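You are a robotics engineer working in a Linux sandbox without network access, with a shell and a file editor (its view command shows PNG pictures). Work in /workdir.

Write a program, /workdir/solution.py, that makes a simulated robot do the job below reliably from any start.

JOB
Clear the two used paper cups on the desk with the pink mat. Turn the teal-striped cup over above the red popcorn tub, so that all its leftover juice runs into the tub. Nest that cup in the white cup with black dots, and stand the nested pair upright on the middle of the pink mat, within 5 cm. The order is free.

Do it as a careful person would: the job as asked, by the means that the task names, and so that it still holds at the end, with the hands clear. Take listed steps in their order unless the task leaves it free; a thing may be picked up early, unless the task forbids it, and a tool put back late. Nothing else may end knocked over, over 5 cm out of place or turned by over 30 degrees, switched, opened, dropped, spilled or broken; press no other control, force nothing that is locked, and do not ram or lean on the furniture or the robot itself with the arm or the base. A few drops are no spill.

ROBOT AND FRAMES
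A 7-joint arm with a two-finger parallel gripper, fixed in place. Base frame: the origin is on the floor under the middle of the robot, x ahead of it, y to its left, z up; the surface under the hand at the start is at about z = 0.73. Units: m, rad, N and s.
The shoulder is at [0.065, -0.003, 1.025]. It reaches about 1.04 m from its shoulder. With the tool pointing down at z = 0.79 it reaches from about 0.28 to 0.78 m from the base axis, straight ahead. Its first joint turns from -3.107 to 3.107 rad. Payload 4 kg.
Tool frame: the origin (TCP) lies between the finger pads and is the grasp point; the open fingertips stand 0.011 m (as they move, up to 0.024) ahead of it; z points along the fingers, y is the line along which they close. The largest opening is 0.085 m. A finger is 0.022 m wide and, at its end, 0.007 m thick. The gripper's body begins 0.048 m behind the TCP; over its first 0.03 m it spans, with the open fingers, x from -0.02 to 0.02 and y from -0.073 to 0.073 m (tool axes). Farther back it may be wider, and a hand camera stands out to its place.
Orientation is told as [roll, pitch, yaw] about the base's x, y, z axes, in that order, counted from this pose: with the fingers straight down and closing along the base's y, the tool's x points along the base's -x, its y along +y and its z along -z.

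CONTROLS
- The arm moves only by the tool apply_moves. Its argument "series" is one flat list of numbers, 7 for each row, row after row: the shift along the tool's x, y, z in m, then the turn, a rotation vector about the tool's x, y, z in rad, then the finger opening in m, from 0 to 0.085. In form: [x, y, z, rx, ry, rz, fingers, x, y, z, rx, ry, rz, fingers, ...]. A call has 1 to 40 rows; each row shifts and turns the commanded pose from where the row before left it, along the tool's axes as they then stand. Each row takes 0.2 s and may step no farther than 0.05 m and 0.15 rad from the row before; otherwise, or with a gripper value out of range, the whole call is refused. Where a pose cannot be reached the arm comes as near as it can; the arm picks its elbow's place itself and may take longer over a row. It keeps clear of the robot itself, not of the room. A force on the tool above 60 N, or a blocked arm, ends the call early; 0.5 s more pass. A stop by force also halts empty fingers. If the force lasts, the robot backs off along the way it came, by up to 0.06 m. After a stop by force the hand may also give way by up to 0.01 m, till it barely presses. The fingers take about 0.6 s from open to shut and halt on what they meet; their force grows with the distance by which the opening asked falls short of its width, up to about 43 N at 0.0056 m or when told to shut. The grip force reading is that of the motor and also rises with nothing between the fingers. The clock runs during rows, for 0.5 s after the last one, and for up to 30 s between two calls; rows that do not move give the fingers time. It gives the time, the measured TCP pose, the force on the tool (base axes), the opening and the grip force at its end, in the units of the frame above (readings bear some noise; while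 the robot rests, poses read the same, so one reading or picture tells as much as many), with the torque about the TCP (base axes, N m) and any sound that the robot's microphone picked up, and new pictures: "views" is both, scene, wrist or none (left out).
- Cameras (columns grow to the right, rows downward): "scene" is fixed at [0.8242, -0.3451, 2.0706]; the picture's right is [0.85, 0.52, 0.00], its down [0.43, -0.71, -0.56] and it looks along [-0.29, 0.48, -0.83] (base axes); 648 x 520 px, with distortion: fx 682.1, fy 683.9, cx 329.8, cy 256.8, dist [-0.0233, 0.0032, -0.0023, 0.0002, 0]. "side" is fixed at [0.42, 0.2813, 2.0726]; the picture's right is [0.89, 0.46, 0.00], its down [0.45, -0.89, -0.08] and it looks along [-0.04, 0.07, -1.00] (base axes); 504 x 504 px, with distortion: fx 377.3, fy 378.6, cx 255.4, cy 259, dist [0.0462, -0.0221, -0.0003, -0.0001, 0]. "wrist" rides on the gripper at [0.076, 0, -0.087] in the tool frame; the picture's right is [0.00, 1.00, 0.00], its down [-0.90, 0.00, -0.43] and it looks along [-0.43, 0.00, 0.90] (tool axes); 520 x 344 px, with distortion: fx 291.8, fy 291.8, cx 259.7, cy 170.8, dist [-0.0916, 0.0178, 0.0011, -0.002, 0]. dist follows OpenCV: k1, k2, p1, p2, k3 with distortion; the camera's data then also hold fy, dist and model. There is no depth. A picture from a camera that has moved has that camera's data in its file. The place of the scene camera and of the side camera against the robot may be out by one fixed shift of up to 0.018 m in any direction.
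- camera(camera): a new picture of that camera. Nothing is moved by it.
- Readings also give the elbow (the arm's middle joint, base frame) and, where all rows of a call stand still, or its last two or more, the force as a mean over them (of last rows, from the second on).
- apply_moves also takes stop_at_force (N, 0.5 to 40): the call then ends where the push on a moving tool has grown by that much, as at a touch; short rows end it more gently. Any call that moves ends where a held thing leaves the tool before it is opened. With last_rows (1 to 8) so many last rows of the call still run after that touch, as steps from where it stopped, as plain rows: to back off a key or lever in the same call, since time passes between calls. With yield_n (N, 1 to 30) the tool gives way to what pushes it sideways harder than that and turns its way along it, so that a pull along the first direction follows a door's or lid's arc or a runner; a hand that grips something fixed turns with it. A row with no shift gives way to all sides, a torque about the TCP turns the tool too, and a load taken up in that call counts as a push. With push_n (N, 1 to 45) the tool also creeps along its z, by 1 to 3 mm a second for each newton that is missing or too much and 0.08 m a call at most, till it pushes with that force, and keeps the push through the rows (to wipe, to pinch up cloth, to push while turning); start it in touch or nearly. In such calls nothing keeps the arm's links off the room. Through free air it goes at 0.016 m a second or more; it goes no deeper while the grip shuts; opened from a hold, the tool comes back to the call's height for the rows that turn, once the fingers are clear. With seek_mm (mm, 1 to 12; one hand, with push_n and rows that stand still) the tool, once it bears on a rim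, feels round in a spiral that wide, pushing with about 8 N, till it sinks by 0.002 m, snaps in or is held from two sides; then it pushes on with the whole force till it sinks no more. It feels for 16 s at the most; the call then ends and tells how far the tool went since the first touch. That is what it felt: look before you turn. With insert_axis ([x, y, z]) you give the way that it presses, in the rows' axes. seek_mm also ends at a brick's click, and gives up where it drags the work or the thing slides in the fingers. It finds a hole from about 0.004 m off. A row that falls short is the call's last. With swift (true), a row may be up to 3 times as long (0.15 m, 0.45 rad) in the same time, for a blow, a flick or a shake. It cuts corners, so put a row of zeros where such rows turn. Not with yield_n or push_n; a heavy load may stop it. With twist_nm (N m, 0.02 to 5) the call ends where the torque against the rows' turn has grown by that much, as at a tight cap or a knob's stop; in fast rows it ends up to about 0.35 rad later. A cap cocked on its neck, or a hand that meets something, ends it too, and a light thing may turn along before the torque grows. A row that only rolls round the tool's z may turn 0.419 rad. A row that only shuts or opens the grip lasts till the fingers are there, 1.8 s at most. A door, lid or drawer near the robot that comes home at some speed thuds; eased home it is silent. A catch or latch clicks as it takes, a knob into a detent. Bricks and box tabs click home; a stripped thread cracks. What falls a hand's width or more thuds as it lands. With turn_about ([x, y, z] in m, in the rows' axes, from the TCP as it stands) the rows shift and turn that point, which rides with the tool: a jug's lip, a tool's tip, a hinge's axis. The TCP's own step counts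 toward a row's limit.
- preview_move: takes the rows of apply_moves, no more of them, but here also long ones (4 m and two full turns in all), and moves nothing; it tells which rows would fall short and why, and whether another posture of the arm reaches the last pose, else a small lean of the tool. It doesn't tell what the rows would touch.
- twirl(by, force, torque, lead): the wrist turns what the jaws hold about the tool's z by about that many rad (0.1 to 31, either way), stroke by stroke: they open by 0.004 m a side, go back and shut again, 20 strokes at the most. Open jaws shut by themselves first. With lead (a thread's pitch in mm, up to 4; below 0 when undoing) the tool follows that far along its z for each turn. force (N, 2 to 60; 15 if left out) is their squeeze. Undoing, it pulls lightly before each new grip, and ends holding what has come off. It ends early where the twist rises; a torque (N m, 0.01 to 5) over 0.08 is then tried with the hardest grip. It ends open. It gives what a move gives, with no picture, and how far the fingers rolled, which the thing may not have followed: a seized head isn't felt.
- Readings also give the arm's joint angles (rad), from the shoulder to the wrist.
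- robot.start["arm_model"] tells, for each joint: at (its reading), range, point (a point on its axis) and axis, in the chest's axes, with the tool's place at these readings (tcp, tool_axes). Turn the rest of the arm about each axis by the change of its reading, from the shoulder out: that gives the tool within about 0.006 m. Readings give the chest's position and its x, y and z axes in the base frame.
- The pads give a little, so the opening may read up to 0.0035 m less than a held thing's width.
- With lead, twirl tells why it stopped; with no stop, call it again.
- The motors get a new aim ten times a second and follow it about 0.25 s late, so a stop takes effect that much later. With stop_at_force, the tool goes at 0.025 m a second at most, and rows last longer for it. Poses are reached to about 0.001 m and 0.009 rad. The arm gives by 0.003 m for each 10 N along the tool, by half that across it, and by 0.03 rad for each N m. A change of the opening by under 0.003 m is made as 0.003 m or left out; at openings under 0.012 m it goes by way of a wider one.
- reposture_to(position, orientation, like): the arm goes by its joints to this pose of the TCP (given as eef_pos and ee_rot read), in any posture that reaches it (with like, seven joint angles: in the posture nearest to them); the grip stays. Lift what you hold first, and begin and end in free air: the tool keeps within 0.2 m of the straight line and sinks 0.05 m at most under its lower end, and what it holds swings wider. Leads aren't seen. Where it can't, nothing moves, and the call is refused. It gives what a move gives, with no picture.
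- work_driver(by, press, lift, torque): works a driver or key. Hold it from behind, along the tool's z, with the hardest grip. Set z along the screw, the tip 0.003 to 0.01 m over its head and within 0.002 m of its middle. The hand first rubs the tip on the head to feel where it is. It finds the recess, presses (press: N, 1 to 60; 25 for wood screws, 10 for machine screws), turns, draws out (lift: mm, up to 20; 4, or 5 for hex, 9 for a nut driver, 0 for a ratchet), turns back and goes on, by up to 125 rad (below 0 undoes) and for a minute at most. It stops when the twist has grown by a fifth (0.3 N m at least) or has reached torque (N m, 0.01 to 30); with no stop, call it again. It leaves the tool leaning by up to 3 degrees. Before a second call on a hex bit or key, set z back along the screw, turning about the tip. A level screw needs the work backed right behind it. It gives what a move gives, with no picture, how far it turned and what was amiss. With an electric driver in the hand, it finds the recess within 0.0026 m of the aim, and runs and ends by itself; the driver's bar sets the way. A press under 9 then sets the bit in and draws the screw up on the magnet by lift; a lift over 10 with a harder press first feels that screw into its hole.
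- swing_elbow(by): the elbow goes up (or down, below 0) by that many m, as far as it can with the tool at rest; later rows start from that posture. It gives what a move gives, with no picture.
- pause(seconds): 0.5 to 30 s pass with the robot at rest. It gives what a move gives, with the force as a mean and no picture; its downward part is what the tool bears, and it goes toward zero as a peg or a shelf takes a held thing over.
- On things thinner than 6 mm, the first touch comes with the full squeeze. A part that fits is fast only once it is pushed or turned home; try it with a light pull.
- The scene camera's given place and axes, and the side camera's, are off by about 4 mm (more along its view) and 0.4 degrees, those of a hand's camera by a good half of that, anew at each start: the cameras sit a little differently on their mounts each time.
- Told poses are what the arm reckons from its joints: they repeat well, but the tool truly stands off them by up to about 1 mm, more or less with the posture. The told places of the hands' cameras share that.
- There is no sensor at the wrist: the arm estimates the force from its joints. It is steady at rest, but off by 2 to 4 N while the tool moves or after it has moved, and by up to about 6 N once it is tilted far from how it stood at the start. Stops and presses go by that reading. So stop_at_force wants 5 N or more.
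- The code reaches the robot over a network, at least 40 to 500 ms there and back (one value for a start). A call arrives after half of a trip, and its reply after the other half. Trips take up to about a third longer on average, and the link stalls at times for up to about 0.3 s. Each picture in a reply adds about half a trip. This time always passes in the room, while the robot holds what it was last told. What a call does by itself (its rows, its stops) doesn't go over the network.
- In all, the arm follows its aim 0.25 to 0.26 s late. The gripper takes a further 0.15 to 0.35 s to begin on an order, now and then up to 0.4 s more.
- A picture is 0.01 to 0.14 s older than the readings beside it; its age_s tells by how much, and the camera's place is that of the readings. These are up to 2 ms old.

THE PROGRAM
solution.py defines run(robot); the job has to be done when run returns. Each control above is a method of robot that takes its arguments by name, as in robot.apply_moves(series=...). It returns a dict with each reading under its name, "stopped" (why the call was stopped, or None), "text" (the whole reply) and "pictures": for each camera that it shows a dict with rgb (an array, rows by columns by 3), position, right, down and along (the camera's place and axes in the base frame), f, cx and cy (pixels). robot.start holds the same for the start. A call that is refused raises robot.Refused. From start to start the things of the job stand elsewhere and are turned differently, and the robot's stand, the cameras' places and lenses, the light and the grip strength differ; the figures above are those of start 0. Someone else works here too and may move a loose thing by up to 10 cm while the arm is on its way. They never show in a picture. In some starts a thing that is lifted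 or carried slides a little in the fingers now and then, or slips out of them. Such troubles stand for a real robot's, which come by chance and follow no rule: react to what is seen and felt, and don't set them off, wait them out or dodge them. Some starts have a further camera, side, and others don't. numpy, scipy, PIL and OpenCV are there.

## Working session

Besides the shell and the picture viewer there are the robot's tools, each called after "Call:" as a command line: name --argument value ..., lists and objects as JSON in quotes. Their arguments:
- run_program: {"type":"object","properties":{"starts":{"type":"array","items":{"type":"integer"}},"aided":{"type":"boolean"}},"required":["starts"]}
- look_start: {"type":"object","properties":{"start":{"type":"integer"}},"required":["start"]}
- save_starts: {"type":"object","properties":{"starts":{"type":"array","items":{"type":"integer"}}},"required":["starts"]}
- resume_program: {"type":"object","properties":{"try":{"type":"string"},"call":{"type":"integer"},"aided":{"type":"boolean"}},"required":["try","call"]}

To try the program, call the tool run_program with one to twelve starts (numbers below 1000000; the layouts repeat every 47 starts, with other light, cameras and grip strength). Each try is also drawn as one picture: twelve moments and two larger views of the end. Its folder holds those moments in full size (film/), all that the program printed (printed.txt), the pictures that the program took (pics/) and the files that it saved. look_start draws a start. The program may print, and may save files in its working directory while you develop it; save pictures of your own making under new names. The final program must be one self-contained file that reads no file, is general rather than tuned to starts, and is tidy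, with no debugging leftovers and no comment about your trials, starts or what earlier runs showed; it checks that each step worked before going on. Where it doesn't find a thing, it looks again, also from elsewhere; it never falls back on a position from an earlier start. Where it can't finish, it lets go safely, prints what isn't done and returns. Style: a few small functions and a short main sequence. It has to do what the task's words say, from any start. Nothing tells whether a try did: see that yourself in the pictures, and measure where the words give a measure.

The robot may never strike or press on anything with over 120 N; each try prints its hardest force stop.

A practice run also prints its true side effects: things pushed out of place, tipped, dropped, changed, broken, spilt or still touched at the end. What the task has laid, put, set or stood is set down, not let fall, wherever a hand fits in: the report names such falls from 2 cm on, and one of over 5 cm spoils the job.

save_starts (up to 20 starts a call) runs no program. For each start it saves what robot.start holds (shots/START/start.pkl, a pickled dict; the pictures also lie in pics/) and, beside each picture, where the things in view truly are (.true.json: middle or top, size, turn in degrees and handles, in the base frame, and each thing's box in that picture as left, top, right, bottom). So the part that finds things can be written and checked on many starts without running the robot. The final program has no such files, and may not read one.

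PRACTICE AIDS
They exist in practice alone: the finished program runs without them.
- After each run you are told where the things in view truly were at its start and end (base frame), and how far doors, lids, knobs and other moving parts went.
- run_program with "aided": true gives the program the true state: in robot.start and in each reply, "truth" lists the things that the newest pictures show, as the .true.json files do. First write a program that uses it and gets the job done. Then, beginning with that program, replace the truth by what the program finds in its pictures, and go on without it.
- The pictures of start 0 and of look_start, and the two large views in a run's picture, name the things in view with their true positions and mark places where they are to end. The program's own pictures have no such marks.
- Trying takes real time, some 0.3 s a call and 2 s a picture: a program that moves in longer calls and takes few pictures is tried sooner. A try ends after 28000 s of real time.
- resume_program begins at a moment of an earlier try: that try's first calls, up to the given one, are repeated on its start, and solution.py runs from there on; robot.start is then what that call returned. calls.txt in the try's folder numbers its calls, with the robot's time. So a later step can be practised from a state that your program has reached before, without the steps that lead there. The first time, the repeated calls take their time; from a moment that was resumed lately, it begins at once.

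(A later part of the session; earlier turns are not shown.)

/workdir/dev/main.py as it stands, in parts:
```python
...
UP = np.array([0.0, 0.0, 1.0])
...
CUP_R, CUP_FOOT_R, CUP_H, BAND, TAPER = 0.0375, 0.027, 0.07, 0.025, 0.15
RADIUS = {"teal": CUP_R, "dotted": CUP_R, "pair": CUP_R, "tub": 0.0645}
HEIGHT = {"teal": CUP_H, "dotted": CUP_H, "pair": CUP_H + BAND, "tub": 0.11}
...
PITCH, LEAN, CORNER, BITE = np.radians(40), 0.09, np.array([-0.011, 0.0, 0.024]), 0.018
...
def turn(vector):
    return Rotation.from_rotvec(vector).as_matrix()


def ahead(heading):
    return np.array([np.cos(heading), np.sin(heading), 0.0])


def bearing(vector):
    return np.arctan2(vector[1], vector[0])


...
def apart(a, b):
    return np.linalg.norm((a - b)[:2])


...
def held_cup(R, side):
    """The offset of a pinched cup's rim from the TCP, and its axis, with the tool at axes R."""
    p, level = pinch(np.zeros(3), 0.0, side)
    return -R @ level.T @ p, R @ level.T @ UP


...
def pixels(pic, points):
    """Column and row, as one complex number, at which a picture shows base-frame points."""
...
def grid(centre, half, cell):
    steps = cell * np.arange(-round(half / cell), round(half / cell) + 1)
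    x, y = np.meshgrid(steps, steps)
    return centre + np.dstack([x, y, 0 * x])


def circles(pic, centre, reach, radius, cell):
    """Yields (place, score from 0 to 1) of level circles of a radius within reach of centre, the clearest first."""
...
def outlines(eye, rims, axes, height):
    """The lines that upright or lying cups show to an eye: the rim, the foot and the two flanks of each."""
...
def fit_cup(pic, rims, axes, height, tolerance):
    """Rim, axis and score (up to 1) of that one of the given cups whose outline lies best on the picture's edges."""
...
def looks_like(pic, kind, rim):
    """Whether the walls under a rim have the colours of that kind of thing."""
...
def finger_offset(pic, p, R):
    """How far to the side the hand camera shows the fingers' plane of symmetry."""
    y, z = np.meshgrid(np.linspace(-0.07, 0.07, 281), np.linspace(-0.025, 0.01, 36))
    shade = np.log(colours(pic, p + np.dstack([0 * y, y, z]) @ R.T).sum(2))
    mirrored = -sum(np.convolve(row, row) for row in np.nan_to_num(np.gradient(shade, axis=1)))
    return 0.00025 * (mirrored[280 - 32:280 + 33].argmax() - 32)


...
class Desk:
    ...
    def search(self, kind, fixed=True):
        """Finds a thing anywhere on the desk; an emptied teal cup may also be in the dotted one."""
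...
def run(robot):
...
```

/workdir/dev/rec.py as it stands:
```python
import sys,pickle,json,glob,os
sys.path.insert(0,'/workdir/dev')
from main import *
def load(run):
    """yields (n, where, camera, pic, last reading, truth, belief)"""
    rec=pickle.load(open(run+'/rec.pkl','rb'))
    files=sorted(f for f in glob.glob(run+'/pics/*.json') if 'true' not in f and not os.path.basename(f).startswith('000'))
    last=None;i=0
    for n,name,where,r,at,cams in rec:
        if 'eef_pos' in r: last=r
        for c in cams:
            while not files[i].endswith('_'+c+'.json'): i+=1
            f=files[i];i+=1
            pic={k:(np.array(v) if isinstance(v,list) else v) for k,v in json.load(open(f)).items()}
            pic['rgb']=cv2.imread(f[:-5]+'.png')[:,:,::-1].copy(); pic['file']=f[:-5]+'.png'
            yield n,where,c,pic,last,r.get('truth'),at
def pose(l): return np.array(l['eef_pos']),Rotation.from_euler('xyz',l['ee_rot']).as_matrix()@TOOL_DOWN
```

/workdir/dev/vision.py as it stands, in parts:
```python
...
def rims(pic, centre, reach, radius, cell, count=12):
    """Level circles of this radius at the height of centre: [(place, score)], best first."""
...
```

```bash
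cd /workdir/dev; cat > t20.py <<'E'
from rec import *
import sys,re
from multiprocessing import Pool
def one(run):
    out=[]; offs=[]
    H={int(l.split(' ')[0]):re.search(r' H(\[.*?\])/(\d+)',l) for l in open(run+'/trace.txt')}
    for n,w,c,pic,l,T,at in load(run):
        if c!='wrist' or l is None: continue
        p,R=pose(l)
        if l['width']>.02: offs.append(finger_offset(pic,p,R)); continue
        if not H.get(n) or abs(R[2,1])>.2 or not offs or l['width']<.002: continue
        pic={**pic,'position':pic['position']-np.median(offs)*pic['right']}
        side=1 if held_cup(R,1)[1][2]>held_cup(R,-1)[1][2] else -1
        rim=p+held_cup(R,side)[0]; f=ahead(bearing(R[:,2])); lft=np.cross(UP,f)
        a,s=next(circles(pic,rim,.015,CUP_R,.001))
        b,t=next(circles(pic,rim-.068*UP,.03,.026,.001))
        # rim fit over turns about the pads
        piv=p+R@CORNER+.006*UP; rims=[];axes=[];keys=[]
        for th in np.radians(np.arange(-20,21,2)):
            Q=turn(-th*lft)
            for dz in np.arange(-.01,.0041,.002):
                for dx in (-.004,-.002,0,.002,.004):
                    rims.append(piv+Q@(rim-piv)+dz*UP+dx*f); axes.append(Q@UP)
        r,ax,sc=fit_cup(pic,np.array(rims),np.array(axes),CUP_H,.0007)
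        m=r-.035*ax-(rim-.035*UP)
        out.append((eval(H[n][1]),int(H[n][2]),'%s %d w%.1f | rim %5.1f %5.1f s%.2f | foot %5.1f %5.1f s%.2f | fit x%5.1f z%5.1f th%3.0f s%.2f'%(run[8:],n,1000*l['width'],1000*(a-rim)@f,1000*side*(a-rim)@lft,s,1000*(b-rim)@f,1000*side*(b-rim)@lft,t,1000*m@f,1000*m[2],np.degrees(-ax@f),sc)))
    return out
if __name__=='__main__':
    with Pool(2) as p: R=sum(p.map(one,sys.argv[1:]),[])
    for h,t,s in sorted(R,key=lambda r:r[0][0]): print('%-14s%3d'%(h,t),s)
E
OMP_NUM_THREADS=1 OPENBLAS_NUM_THREADS=1 timeout 550 python3 t20.py ../runs/024_start* ../runs/023_start* > t20.txt; wc -l t20.txt; head -22 t20.txt; echo ...; awk 'NR>22 && NR%4==0' t20.txt | head -24; echo ...;  tail -36 t20.txt
```

```text
117 t20.txt
[-4, -1, -11]   5 023_start1 66 w3.0 | rim  -9.5  -5.9 s0.39 | foot  17.7  -7.4 s0.34 | fit x -2.4 z-10.0 th  4 s0.58
[-4, 0, -13]    5 023_start1 68 w2.7 | rim -10.1   1.3 s0.25 | foot  11.0   0.8 s0.37 | fit x  1.7 z -9.6 th 14 s0.45
[-4, 0, -13]    5 023_start1 69 w2.7 | rim -10.5   6.3 s0.25 | foot  -8.4   5.4 s0.38 | fit x -9.9 z -8.2 th-20 s0.44
[-3, -1, -14]   3 024_start16 17 w5.1 | rim  -9.9   5.6 s0.37 | foot   9.5   0.7 s0.41 | fit x -1.6 z-10.0 th  6 s0.59
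[-2, 0, 1]      1 024_start18 16 w7.7 | rim   0.3   3.6 s0.53 | foot  15.4  -3.0 s0.36 | fit x  5.6 z -3.5 th 14 s0.61
[-2, 2, -7]     3 023_start8 58 w5.2 | rim  -6.6   2.9 s0.32 | foot  11.8   2.0 s0.38 | fit x -3.2 z -5.6 th -8 s0.55
[-2, 2, -7]     3 023_start8 59 w5.2 | rim  -6.6   2.9 s0.32 | foot  11.8   2.0 s0.38 | fit x  0.8 z -6.0 th  2 s0.54
[-1, 0, 1]      2 024_start12 16 w7.3 | rim  -1.4   0.4 s0.61 | foot  17.4 -11.0 s0.34 | fit x -1.2 z -0.0 th  2 s0.65
[-1, 0, 1]      2 024_start15 16 w7.2 | rim   1.2   1.6 s0.55 | foot  17.6  -3.4 s0.36 | fit x  1.6 z  0.2 th -6 s0.64
[-1, -3, 0]     1 024_start15 42 w7.6 | rim   1.0   2.8 s0.57 | foot  10.5   2.5 s0.41 | fit x  6.1 z -3.8 th 10 s0.67
[-1, 0, -3]     1 024_start17 76 w6.0 | rim  -2.5   2.6 s0.34 | foot  -5.6   3.1 s0.37 | fit x -2.4 z -4.0 th  4 s0.61
[-1, 0, -3]     1 024_start17 77 w6.0 | rim  -2.5   2.6 s0.34 | foot  -5.6   3.1 s0.37 | fit x -2.4 z -4.0 th  4 s0.61
[-1, -2, 0]     1 024_start19 28 w7.7 | rim  -3.0   1.0 s0.58 | foot   3.1   4.0 s0.36 | fit x -3.6 z  0.1 th -4 s0.65
[-1, 2, 0]      1 024_start6 47 w7.2 | rim   0.4   2.2 s0.54 | foot  11.6  -1.4 s0.37 | fit x  2.4 z -2.0 th  6 s0.65
[-1, 2, 0]      0 024_start6 54 w7.2 | rim   0.4   3.1 s0.51 | foot  23.5 -11.1 s0.36 | fit x  6.0 z -5.8 th 10 s0.61
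[-1, 2, 0]      0 024_start6 56 w7.2 | rim  -0.2   3.0 s0.35 | foot  23.9 -11.3 s0.33 | fit x  4.8 z -7.7 th 12 s0.54
[-1, -2, 1]     1 024_start7 16 w7.6 | rim   1.1   2.6 s0.56 | foot  23.9 -10.7 s0.39 | fit x  6.4 z -4.0 th  6 s0.65
[-1, 1, 0]      1 023_start0 16 w7.0 | rim  -0.1   2.8 s0.57 | foot  20.7  -7.3 s0.38 | fit x  1.6 z -2.0 th  4 s0.61
[-1, 0, 1]      2 023_start13 16 w7.3 | rim  -0.5   1.3 s0.53 | foot  12.1  -4.8 s0.39 | fit x  0.4 z  0.0 th  6 s0.62
[-1, -2, -1]    0 023_start5 46 w6.8 | rim  -0.5   3.0 s0.55 | foot  10.2  -0.2 s0.43 | fit x  1.2 z -2.0 th -2 s0.64
[0, 2, -1]      1 024_start11 47 w6.7 | rim  -0.6   0.8 s0.61 | foot  18.1 -12.2 s0.44 | fit x  1.6 z -2.0 th  4 s0.66
[0, 2, -1]      2 024_start11 54 w6.7 | rim  -0.2   1.4 s0.56 | foot  22.7  -9.9 s0.36 | fit x  1.6 z -1.8 th -6 s0.60
...
[0, 1, 2]       2 024_start14 17 w7.1 | rim  -0.4   2.0 s0.57 | foot  20.0  -9.6 s0.47 | fit x  4.4 z -6.0 th  6 s0.63
[0, -2, 0]      0 024_start16 36 w6.1 | rim  -0.4   0.9 s0.54 | foot   8.7  -2.9 s0.36 | fit x -1.2 z  0.4 th -8 s0.62
[0, -1, -8]     2 024_start16 80 w3.6 | rim  -4.9   1.1 s0.30 | foot  10.9  -1.5 s0.39 | fit x  0.0 z -8.0 th  0 s0.54
[0, 0, -1]      1 024_start18 56 w6.8 | rim   0.5   3.1 s0.37 | foot  23.1 -10.2 s0.39 | fit x  2.4 z -6.0 th  6 s0.64
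[0, -2, 0]      0 023_start0 42 w6.7 | rim   0.1   3.2 s0.55 | foot   8.1  -2.9 s0.46 | fit x  1.6 z -5.8 th -6 s0.62
[0, -3, 1]      1 023_start1 96 w7.6 | rim  -6.3   3.5 s0.30 | foot  10.3  -3.1 s0.42 | fit x  8.8 z -5.7 th 12 s0.51
[0, 0, 1]       2 023_start3 63 w7.2 | rim  -1.2   3.4 s0.36 | foot   8.2  -2.5 s0.45 | fit x -0.4 z -3.8 th -6 s0.60
[0, -2, -1]     1 023_start9 45 w7.0 | rim   0.2   2.2 s0.57 | foot   8.0  -1.1 s0.49 | fit x  1.6 z -3.8 th -6 s0.65
[1, 2, -1]      1 024_start11 56 w6.7 | rim  -0.9   3.5 s0.40 | foot   2.6   1.2 s0.33 | fit x  1.6 z -5.8 th -6 s0.54
[1, -1, 1]      1 024_start16 105 w6.5 | rim  -0.0   1.4 s0.40 | foot  19.3 -13.1 s0.42 | fit x -0.4 z  0.2 th -6 s0.51
[1, -1, 0]      2 024_start19 64 w7.2 | rim  -2.8   1.0 s0.42 | foot  17.8   8.6 s0.37 | fit x  6.0 z -7.8 th 10 s0.52
[1, 1, 1]       2 024_start2 54 w7.2 | rim  -2.5   2.6 s0.40 | foot   9.9  -4.3 s0.45 | fit x  3.2 z -5.9 th  8 s0.54
[1, -1, 0]      1 024_start4 52 w6.7 | rim  -4.3   1.3 s0.33 | foot   8.9  -4.5 s0.44 | fit x  8.4 z -5.4 th 16 s0.50
[1, 0, 0]       1 023_start1 28 w6.8 | rim  -0.6   1.9 s0.59 | foot  20.1 -11.8 s0.37 | fit x -0.4 z  0.2 th -6 s0.61
[1, -2, 0]      2 023_start10 119 w7.2 | rim   1.0   3.9 s0.29 | foot  11.6   1.3 s0.35 | fit x  6.0 z -5.8 th 10 s0.52
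[1, 0, 0]       1 023_start8 46 w7.2 | rim  -1.2   2.6 s0.62 | foot   7.5  -2.7 s0.54 | fit x  0.8 z -2.0 th  2 s0.70
[2, 1, -5]      0 024_start16 69 w4.0 | rim  -1.7   2.3 s0.46 | foot   7.8  -2.1 s0.41 | fit x  2.4 z -3.9 th -4 s0.63
[2, -1, 0]      2 024_start7 49 w7.2 | rim   0.9   3.9 s0.52 | foot  16.0  -1.8 s0.30 | fit x  5.6 z -4.0 th  4 s0.62
[2, 0, -3]      1 023_start8 55 w6.4 | rim  -0.9   2.7 s0.54 | foot  12.1  -2.5 s0.30 | fit x  1.6 z -4.0 th  4 s0.65
[3, 2, -4]      3 023_start5 56 w5.2 | rim  -0.5   3.0 s0.33 | foot  14.9   1.6 s0.44 | fit x  8.8 z -7.7 th 12 s0.49
[4, 0, 1]       5 024_start12 91 w6.7 | rim  -0.3   1.0 s0.48 | foot   6.9  -2.2 s0.47 | fit x  6.0 z -1.8 th 10 s0.58
[4, 1, -5]      4 023_start10 91 w4.4 | rim  -0.9   0.4 s0.39 | foot  22.5  -8.5 s0.38 | fit x  6.0 z -7.8 th 10 s0.67
[7, 0, -1]      8 024_start14 54 w6.5 | rim   1.6   2.5 s0.46 | foot  18.2 -21.9 s0.38 | fit x  6.4 z -4.0 th  6 s0.66
[11, -1, 0]    13 024_start12 55 w5.5 | rim   5.1   2.4 s0.41 | foot  27.0  -7.5 s0.45 | fit x -2.3 z -2.9 th-16 s0.51
...
[1, 0, 3]       4 023_start3 16 w7.2 | rim  -1.1   2.8 s0.56 | foot   3.9   3.7 s0.39 | fit x  0.4 z -4.0 th  6 s0.65
[1, 3, 1]       2 023_start8 17 w7.6 | rim  -1.4   2.6 s0.61 | foot  17.7  -9.8 s0.38 | fit x -2.8 z -1.3 th-12 s0.64
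[1, 0, 0]       1 023_start8 46 w7.2 | rim  -1.2   2.6 s0.62 | foot   7.5  -2.7 s0.54 | fit x  0.8 z -2.0 th  2 s0.70
[1, 1, 1]       1 023_start9 16 w7.0 | rim  -0.6   1.3 s0.56 | foot   6.0  -1.1 s0.42 | fit x  1.6 z -0.0 th  4 s0.63
[1, 0, -4]      1 023_start9 53 w5.9 | rim  -1.2   2.6 s0.52 | foot  10.4  -0.5 s0.34 | fit x  5.2 z -5.9 th  8 s0.61
[2, -1, 0]      3 024_start14 87 w6.8 | rim  -0.3   5.0 s0.33 | foot  12.5  -3.8 s0.43 | fit x  8.0 z -9.8 th 10 s0.54
[2, 1, -5]      0 024_start16 69 w4.0 | rim  -1.7   2.3 s0.46 | foot   7.8  -2.1 s0.41 | fit x  2.4 z -3.9 th -4 s0.63
[2, -1, 0]      2 024_start18 45 w6.8 | rim   0.2   2.8 s0.50 | foot  21.0 -11.1 s0.51 | fit x  5.3 z -5.9 th  8 s0.67
[2, -2, -1]     1 024_start18 53 w6.8 | rim  -0.6   2.8 s0.46 | foot  22.3 -11.5 s0.42 | fit x  5.2 z -1.9 th  8 s0.63
[2, -2, -1]     1 024_start18 54 w6.8 | rim  -0.6   2.8 s0.46 | foot  22.3 -11.5 s0.42 | fit x  2.4 z -4.0 th  6 s0.63
[2, -1, 0]      2 024_start7 49 w7.2 | rim   0.9   3.9 s0.52 | foot  16.0  -1.8 s0.30 | fit x  5.6 z -4.0 th  4 s0.62
[2, 0, 1]       1 023_start10 83 w7.2 | rim   0.1   3.2 s0.42 | foot  11.3  -2.9 s0.44 | fit x  3.6 z -4.0 th  4 s0.58
[2, -2, 0]      2 023_start13 51 w7.3 | rim   0.5   1.9 s0.40 | foot  10.9  -1.6 s0.43 | fit x  2.0 z -2.0 th  0 s0.56
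[2, -1, -1]     2 023_start5 53 w6.4 | rim   1.0   2.8 s0.55 | foot  21.3  -8.8 s0.32 | fit x  3.6 z -2.0 th  4 s0.63
[2, 0, -3]      1 023_start8 55 w6.4 | rim  -0.9   2.7 s0.54 | foot  12.1  -2.5 s0.30 | fit x  1.6 z -4.0 th  4 s0.65
[2, -1, -3]     1 023_start8 56 w6.4 | rim  -0.9   2.7 s0.54 | foot   5.8   2.8 s0.31 | fit x  1.6 z -4.0 th  4 s0.65
[3, -2, 1]      3 024_start14 89 w6.8 | rim  -0.4   5.1 s0.28 | foot  12.2  -2.7 s0.46 | fit x  5.2 z -7.9 th  8 s0.51
[3, 2, -4]      3 023_start5 55 w5.2 | rim  -0.5   3.0 s0.33 | foot  14.0   1.5 s0.44 | fit x  8.8 z -9.7 th 12 s0.50
[3, 2, -4]      3 023_start5 56 w5.2 | rim  -0.5   3.0 s0.33 | foot  14.9   1.6 s0.44 | fit x  8.8 z -7.7 th 12 s0.49
[3, 4, -1]      5 023_start8 19 w6.8 | rim  -0.6   2.9 s0.48 | foot   7.3  -0.7 s0.48 | fit x  0.0 z -1.5 th-10 s0.62
[4, 0, -1]      6 024_start12 52 w6.5 | rim   1.4   1.4 s0.56 | foot  10.0  -2.6 s0.48 | fit x  5.6 z -2.0 th  4 s0.61
[4, 0, -1]      6 024_start12 53 w6.5 | rim   1.4   1.4 s0.56 | foot  11.4  -2.6 s0.48 | fit x  4.0 z -2.0 th  0 s0.61
[4, 0, 1]       5 024_start12 91 w6.7 | rim  -0.3   1.0 s0.48 | foot   6.9  -2.2 s0.47 | fit x  6.0 z -1.8 th 10 s0.58
[4, 1, 0]       4 024_start14 19 w6.8 | rim  -0.7   3.9 s0.37 | foot  20.9  -8.3 s0.49 | fit x  7.9 z -4.9 th 20 s0.55
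[4, -5, -10]    8 023_start1 54 w7.6 | rim  -2.6  10.4 s0.37 | foot   5.8   5.3 s0.43 | fit x  5.6 z-10.0 th  4 s0.44
[4, 2, -4]      3 023_start1 56 w5.3 | rim  -0.7   2.1 s0.57 | foot   9.8  -2.3 s0.45 | fit x  4.4 z -2.0 th  6 s0.66
[4, 1, -5]      4 023_start10 91 w4.4 | rim  -0.9   0.4 s0.39 | foot  22.5  -8.5 s0.38 | fit x  6.0 z -7.8 th 10 s0.67
[4, 1, -5]      4 023_start10 92 w4.4 | rim  -0.9   0.4 s0.39 | foot  22.5  -8.5 s0.38 | fit x  3.6 z -6.0 th  4 s0.64
[4, 1, -1]      4 023_start9 18 w6.2 | rim   0.8   3.1 s0.44 | foot   8.1  -0.3 s0.47 | fit x  3.6 z -2.0 th  4 s0.59
[5, 0, -1]      5 024_start14 48 w6.8 | rim  -1.2   1.9 s0.45 | foot  11.8  -3.8 s0.55 | fit x  6.9 z -3.7 th 12 s0.69
[7, 0, -1]      8 024_start14 54 w6.5 | rim   1.6   2.5 s0.46 | foot  18.2 -21.9 s0.38 | fit x  6.4 z -4.0 th  6 s0.66
[7, 0, -1]      8 024_start14 55 w6.5 | rim   1.6   2.5 s0.46 | foot  18.2 -21.9 s0.37 | fit x  6.4 z -4.0 th  6 s0.66
[9, 3, -3]     10 024_start14 57 w5.3 | rim  -0.3   1.0 s0.31 | foot  15.8  -0.6 s0.58 | fit x  8.0 z -5.8 th 10 s0.50
[9, 3, -3]     10 024_start14 58 w5.3 | rim  -0.6   1.9 s0.31 | foot  15.8  -0.6 s0.58 | fit x  8.0 z -5.8 th 10 s0.48
[11, -1, 0]    13 024_start12 55 w5.5 | rim   5.1   2.4 s0.41 | foot  27.0  -7.5 s0.45 | fit x -2.3 z -2.9 th-16 s0.51
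[11, -1, 0]    13 024_start12 56 w5.5 | rim   5.1   2.4 s0.41 | foot  27.0  -7.5 s0.47 | fit x  9.6 z -1.5 th 14 s0.50
```

```bash
cd /workdir/dev; cat > t21.py <<'E'
from rec import *
import sys
from multiprocessing import Pool
def one(run):
    out=[]; offs=[]
    for n,w,c,pic,l,T,at in load(run):
        if c!='wrist' or l is None: continue
        if l['width']>.02: offs.append(finger_offset(pic,*pose(l)))
        if 'look' not in w: continue
        pic={**pic,'position':pic['position']-np.median(offs)*pic['right']}
        p,R=pose(l)
        k=min((k for k in at if at[k] is not None),key=lambda k:apart(at[k],p+.15*ahead(bearing(R[:,2]))))
        if k=='tub':
            rim,s=next(circles(pic,at[k],.13,RADIUS[k],.003)); out.append((k,s,'%s %d c%.2f %s'%(run[8:],n,s,looks_like(pic,k,rim)))); continue
        best=None
        for i,(rim,s) in zip(range(2),circles(pic,at[k],.13,CUP_R,.003)):
            rims=grid(rim,.02,.002).reshape(-1,3); r,_,ol=fit_cup(pic,rims,UP+0*rims,HEIGHT[k],.002)
            t=min((np.array(t['centre']) for t in T if t['name']=='treat cup'),key=lambda c:apart(c,r))
            f=next(circles(pic,r,.005,CUP_R,.0007))[0]
            if best is None or (s+ol)/2>best[1]: best=(k,(s+ol)/2,'%s %d c%.2f o%.2f %s err%.0f'%(run[8:],n,s,ol,looks_like(pic,k,r),1000*apart(t,f)))
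        out.append(best)
    return out
if __name__=='__main__':
    with Pool(2) as p: R=sum(p.map(one,sys.argv[1:]),[])
    for k in RADIUS:
        X=sorted(r for r in R if r[0]==k); print(k,len(X),'median %.2f'%X[len(X)//2][1])
        for i,x in enumerate(X):
            if i<6 or 'False' in x[2] or ('err' in x[2] and int(x[2].split('err')[1])>5): print('   %.2f'%x[1],x[2])
E
OMP_NUM_THREADS=1 OPENBLAS_NUM_THREADS=1 timeout 550 python3 t21.py ../runs/024_start* ../runs/023_start*
```

```text
teal 26 median 0.88
   0.71 024_start12 77 c0.69 o0.73 True err3
   0.75 023_start9 69 c0.66 o0.84 True err1
   0.80 024_start14 79 c0.74 o0.87 True err4
   0.81 023_start1 86 c0.77 o0.85 True err2
   0.81 024_start16 97 c0.78 o0.84 True err2
   0.82 023_start3 55 c0.74 o0.90 True err4
dotted 79 median 0.79
   0.64 023_start9 79 c0.58 o0.69 True err1
   0.64 024_start12 56 c0.59 o0.69 True err3
   0.65 024_start12 87 c0.60 o0.70 True err1
   0.65 024_start15 51 c0.60 o0.70 True err2
   0.66 024_start18 56 c0.61 o0.70 True err2
   0.68 024_start19 64 c0.65 o0.70 True err2
   0.70 023_start3 73 c0.63 o0.77 True err7
   0.73 024_start14 89 c0.69 o0.78 True err7
   0.75 024_start14 58 c0.70 o0.81 True err7
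pair 50 median 0.66
   0.55 024_start18 70 c0.53 o0.57 True err5
   0.60 024_start18 66 c0.57 o0.64 True err5
   0.62 023_start9 98 c0.58 o0.65 True err2
   0.62 023_start8 89 c0.59 o0.66 True err2
   0.62 023_start9 89 c0.56 o0.68 True err2
   0.62 024_start6 70 c0.64 o0.61 True err1
tub 20 median 0.81
   0.75 024_start16 54 c0.75 True
   0.76 023_start13 30 c0.76 True
   0.76 023_start9 33 c0.76 True
   0.76 024_start18 30 c0.76 True
   0.77 024_start7 30 c0.77 True
   0.78 024_start14 34 c0.78 True
```

```bash
cd /workdir/dev; cat > t22.py <<'E'
from rec import *
import sys
out=[]
for a in sys.argv[1:]:
    run,ns=a.split(':'); ns=[int(x) for x in ns.split(',')]; offs=[]
    for n,w,c,pic,l,T,at in load('../runs/'+run):
        if c!='wrist' or l is None: continue
        if l['width']>.02: offs.append(finger_offset(pic,*pose(l)))
        if n not in ns: continue
        pic={**pic,'position':pic['position']-np.median(offs)*pic['right']}
        p,R=pose(l)
        k=min((k for k in at if at[k] is not None),key=lambda k:apart(at[k],p+.15*ahead(bearing(R[:,2]))))
        rim,s=next(circles(pic,at[k],.13,CUP_R,.003))
        rims=grid(rim,.02,.002).reshape(-1,3); r,_,ol=fit_cup(pic,rims,UP+0*rims,HEIGHT[k],.002)
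        im=cv2.resize(pic['rgb'][:,:,::-1],None,fx=2,fy=2)
        for z in pixels(pic,outlines(pic['position'],r[None],UP[None],HEIGHT[k])).ravel():
            if np.isfinite(z): cv2.circle(im,(int(2*z.real+.5),int(2*z.imag+.5)),1,(0,0,255),-1)
        uv=pixels(pic,r[None])[0]; im=cv2.getRectSubPix(im,(380,440),(2*uv.real,2*uv.imag+60)); cv2.putText(im,'%s %d c%.2f o%.2f'%(run[-7:],n,s,ol),(3,16),0,.6,(0,0,0),2); out.append(im)
out+=[out[0]*0]*(-len(out)%4)
cv2.imwrite('m.png',np.vstack([np.hstack(out[i:i+4]) for i in range(0,len(out),4)]))
E
python3 t22.py 024_start18:70,66,56 023_start9:98,79 024_start6:70 024_start12:56 024_start15:51
```

```text
(no output)
```

View /workdir/dev/m.png

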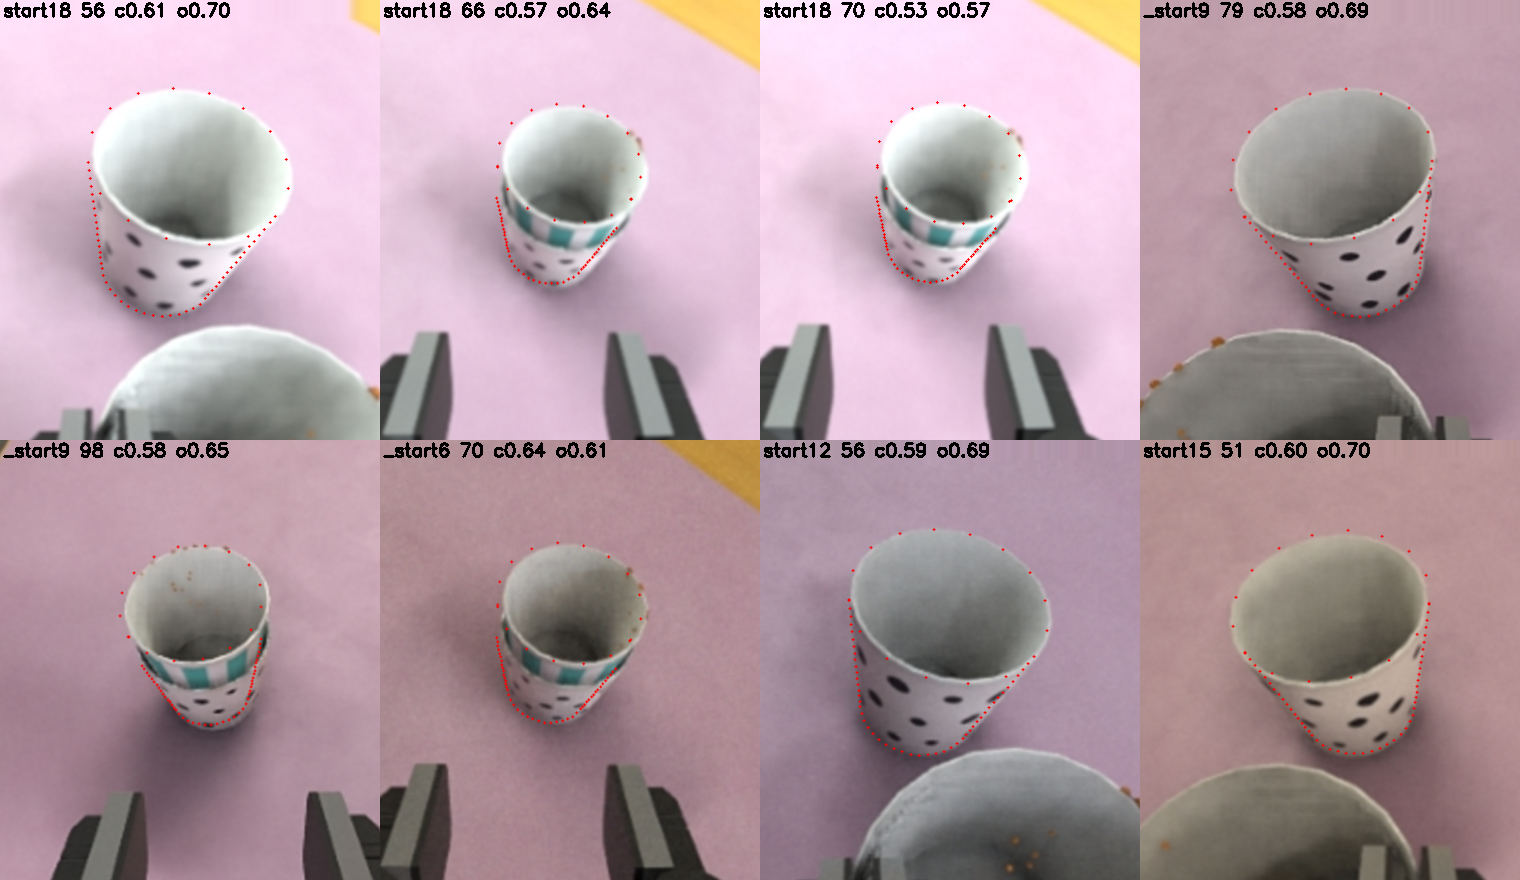

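```bash
cd /workdir/dev; cat > t23.py <<'E'
from rec import *
import sys
from multiprocessing import Pool
def one(run):
    out=[]; offs=[]
    for n,w,c,pic,l,T,at in load(run):
        if l is None: continue
        if c=='wrist' and l['width']>.02: offs.append(finger_offset(pic,*pose(l)))
        if 'look' not in w: continue
        if c=='wrist': pic={**pic,'position':pic['position']-np.median(offs)*pic['right']}
        for k in at:
            if at[k] is None: continue
            for i,(rim,s) in zip(range(6),circles(pic,at[k],.13,RADIUS[k],.003)):
                if s<.3: break
                if apart(rim,at[k])<.035: continue
                if any(apart(rim,v)<RADIUS[o] for o,v in at.items() if o!=k and v is not None): continue
                ol=s
                if k!='tub':
                    rims=grid(rim,.02,.002).reshape(-1,3); rim,_,ol=fit_cup(pic,rims,UP+0*rims,HEIGHT[k],.002)
                d=min([apart(np.array(t['centre']),rim) for t in T if t['name'] in('treat cup','popcorn tub')]+[1])
                if d>.025 and looks_like(pic,k,rim): out.append((c,(s+ol)/2,'%s %d %s c%.2f o%.2f d%.0f %s'%(run[8:],n,k,s,ol,1000*d,'held'*int(l['width']<.02))))
    return out
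if __name__=='__main__':
    with Pool(2) as p: R=sum(p.map(one,sys.argv[1:]),[])
    for k in ('wrist','scene'):
        X=sorted((r for r in R if r[0]==k),reverse=True); print(k,len(X))
        for x in X[:14]: print('   %.2f'%x[1],x[2])
E
OMP_NUM_THREADS=1 OPENBLAS_NUM_THREADS=1 timeout 570 python3 t23.py ../runs/024_start* ../runs/023_start*
```

```text
wrist 34
   0.55 024_start19 64 dotted c0.48 o0.61 d29 held
   0.51 024_start17 77 dotted c0.45 o0.58 d30 held
   0.49 024_start12 87 dotted c0.43 o0.56 d30 held
   0.48 024_start11 56 dotted c0.41 o0.54 d28 held
   0.46 024_start18 56 dotted c0.40 o0.53 d32 held
   0.46 023_start3 8 dotted c0.40 o0.52 d49 
   0.45 024_start7 51 dotted c0.40 o0.49 d28 held
   0.42 024_start6 56 dotted c0.35 o0.48 d31 held
   0.41 024_start12 73 dotted c0.36 o0.46 d73 
   0.40 024_start14 89 dotted c0.36 o0.44 d29 held
   0.40 023_start9 29 dotted c0.36 o0.45 d75 
   0.40 023_start8 28 dotted c0.35 o0.44 d73 
   0.39 024_start12 26 dotted c0.33 o0.45 d74 
   0.39 024_start15 26 dotted c0.33 o0.44 d75 
scene 61
   0.65 024_start4 32 dotted c0.70 o0.59 d38 
   0.65 024_start4 36 dotted c0.70 o0.59 d38 
   0.64 024_start4 27 dotted c0.70 o0.59 d39 
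   0.59 023_start8 29 dotted c0.59 o0.59 d29 
   0.59 024_start4 53 dotted c0.63 o0.55 d40 held
   0.56 024_start4 68 pair c0.65 o0.47 d39 
   0.54 024_start12 78 tub c0.54 o0.54 d46 
   0.50 023_start10 10 dotted c0.59 o0.41 d124 
   0.48 024_start6 33 dotted c0.45 o0.51 d59 
   0.48 024_start16 29 dotted c0.50 o0.45 d67 
   0.46 024_start6 57 dotted c0.43 o0.50 d61 held
   0.45 024_start4 10 dotted c0.53 o0.38 d69 
   0.42 023_start8 29 dotted c0.46 o0.39 d51 
   0.41 023_start10 10 tub c0.41 o0.41 d54 
```

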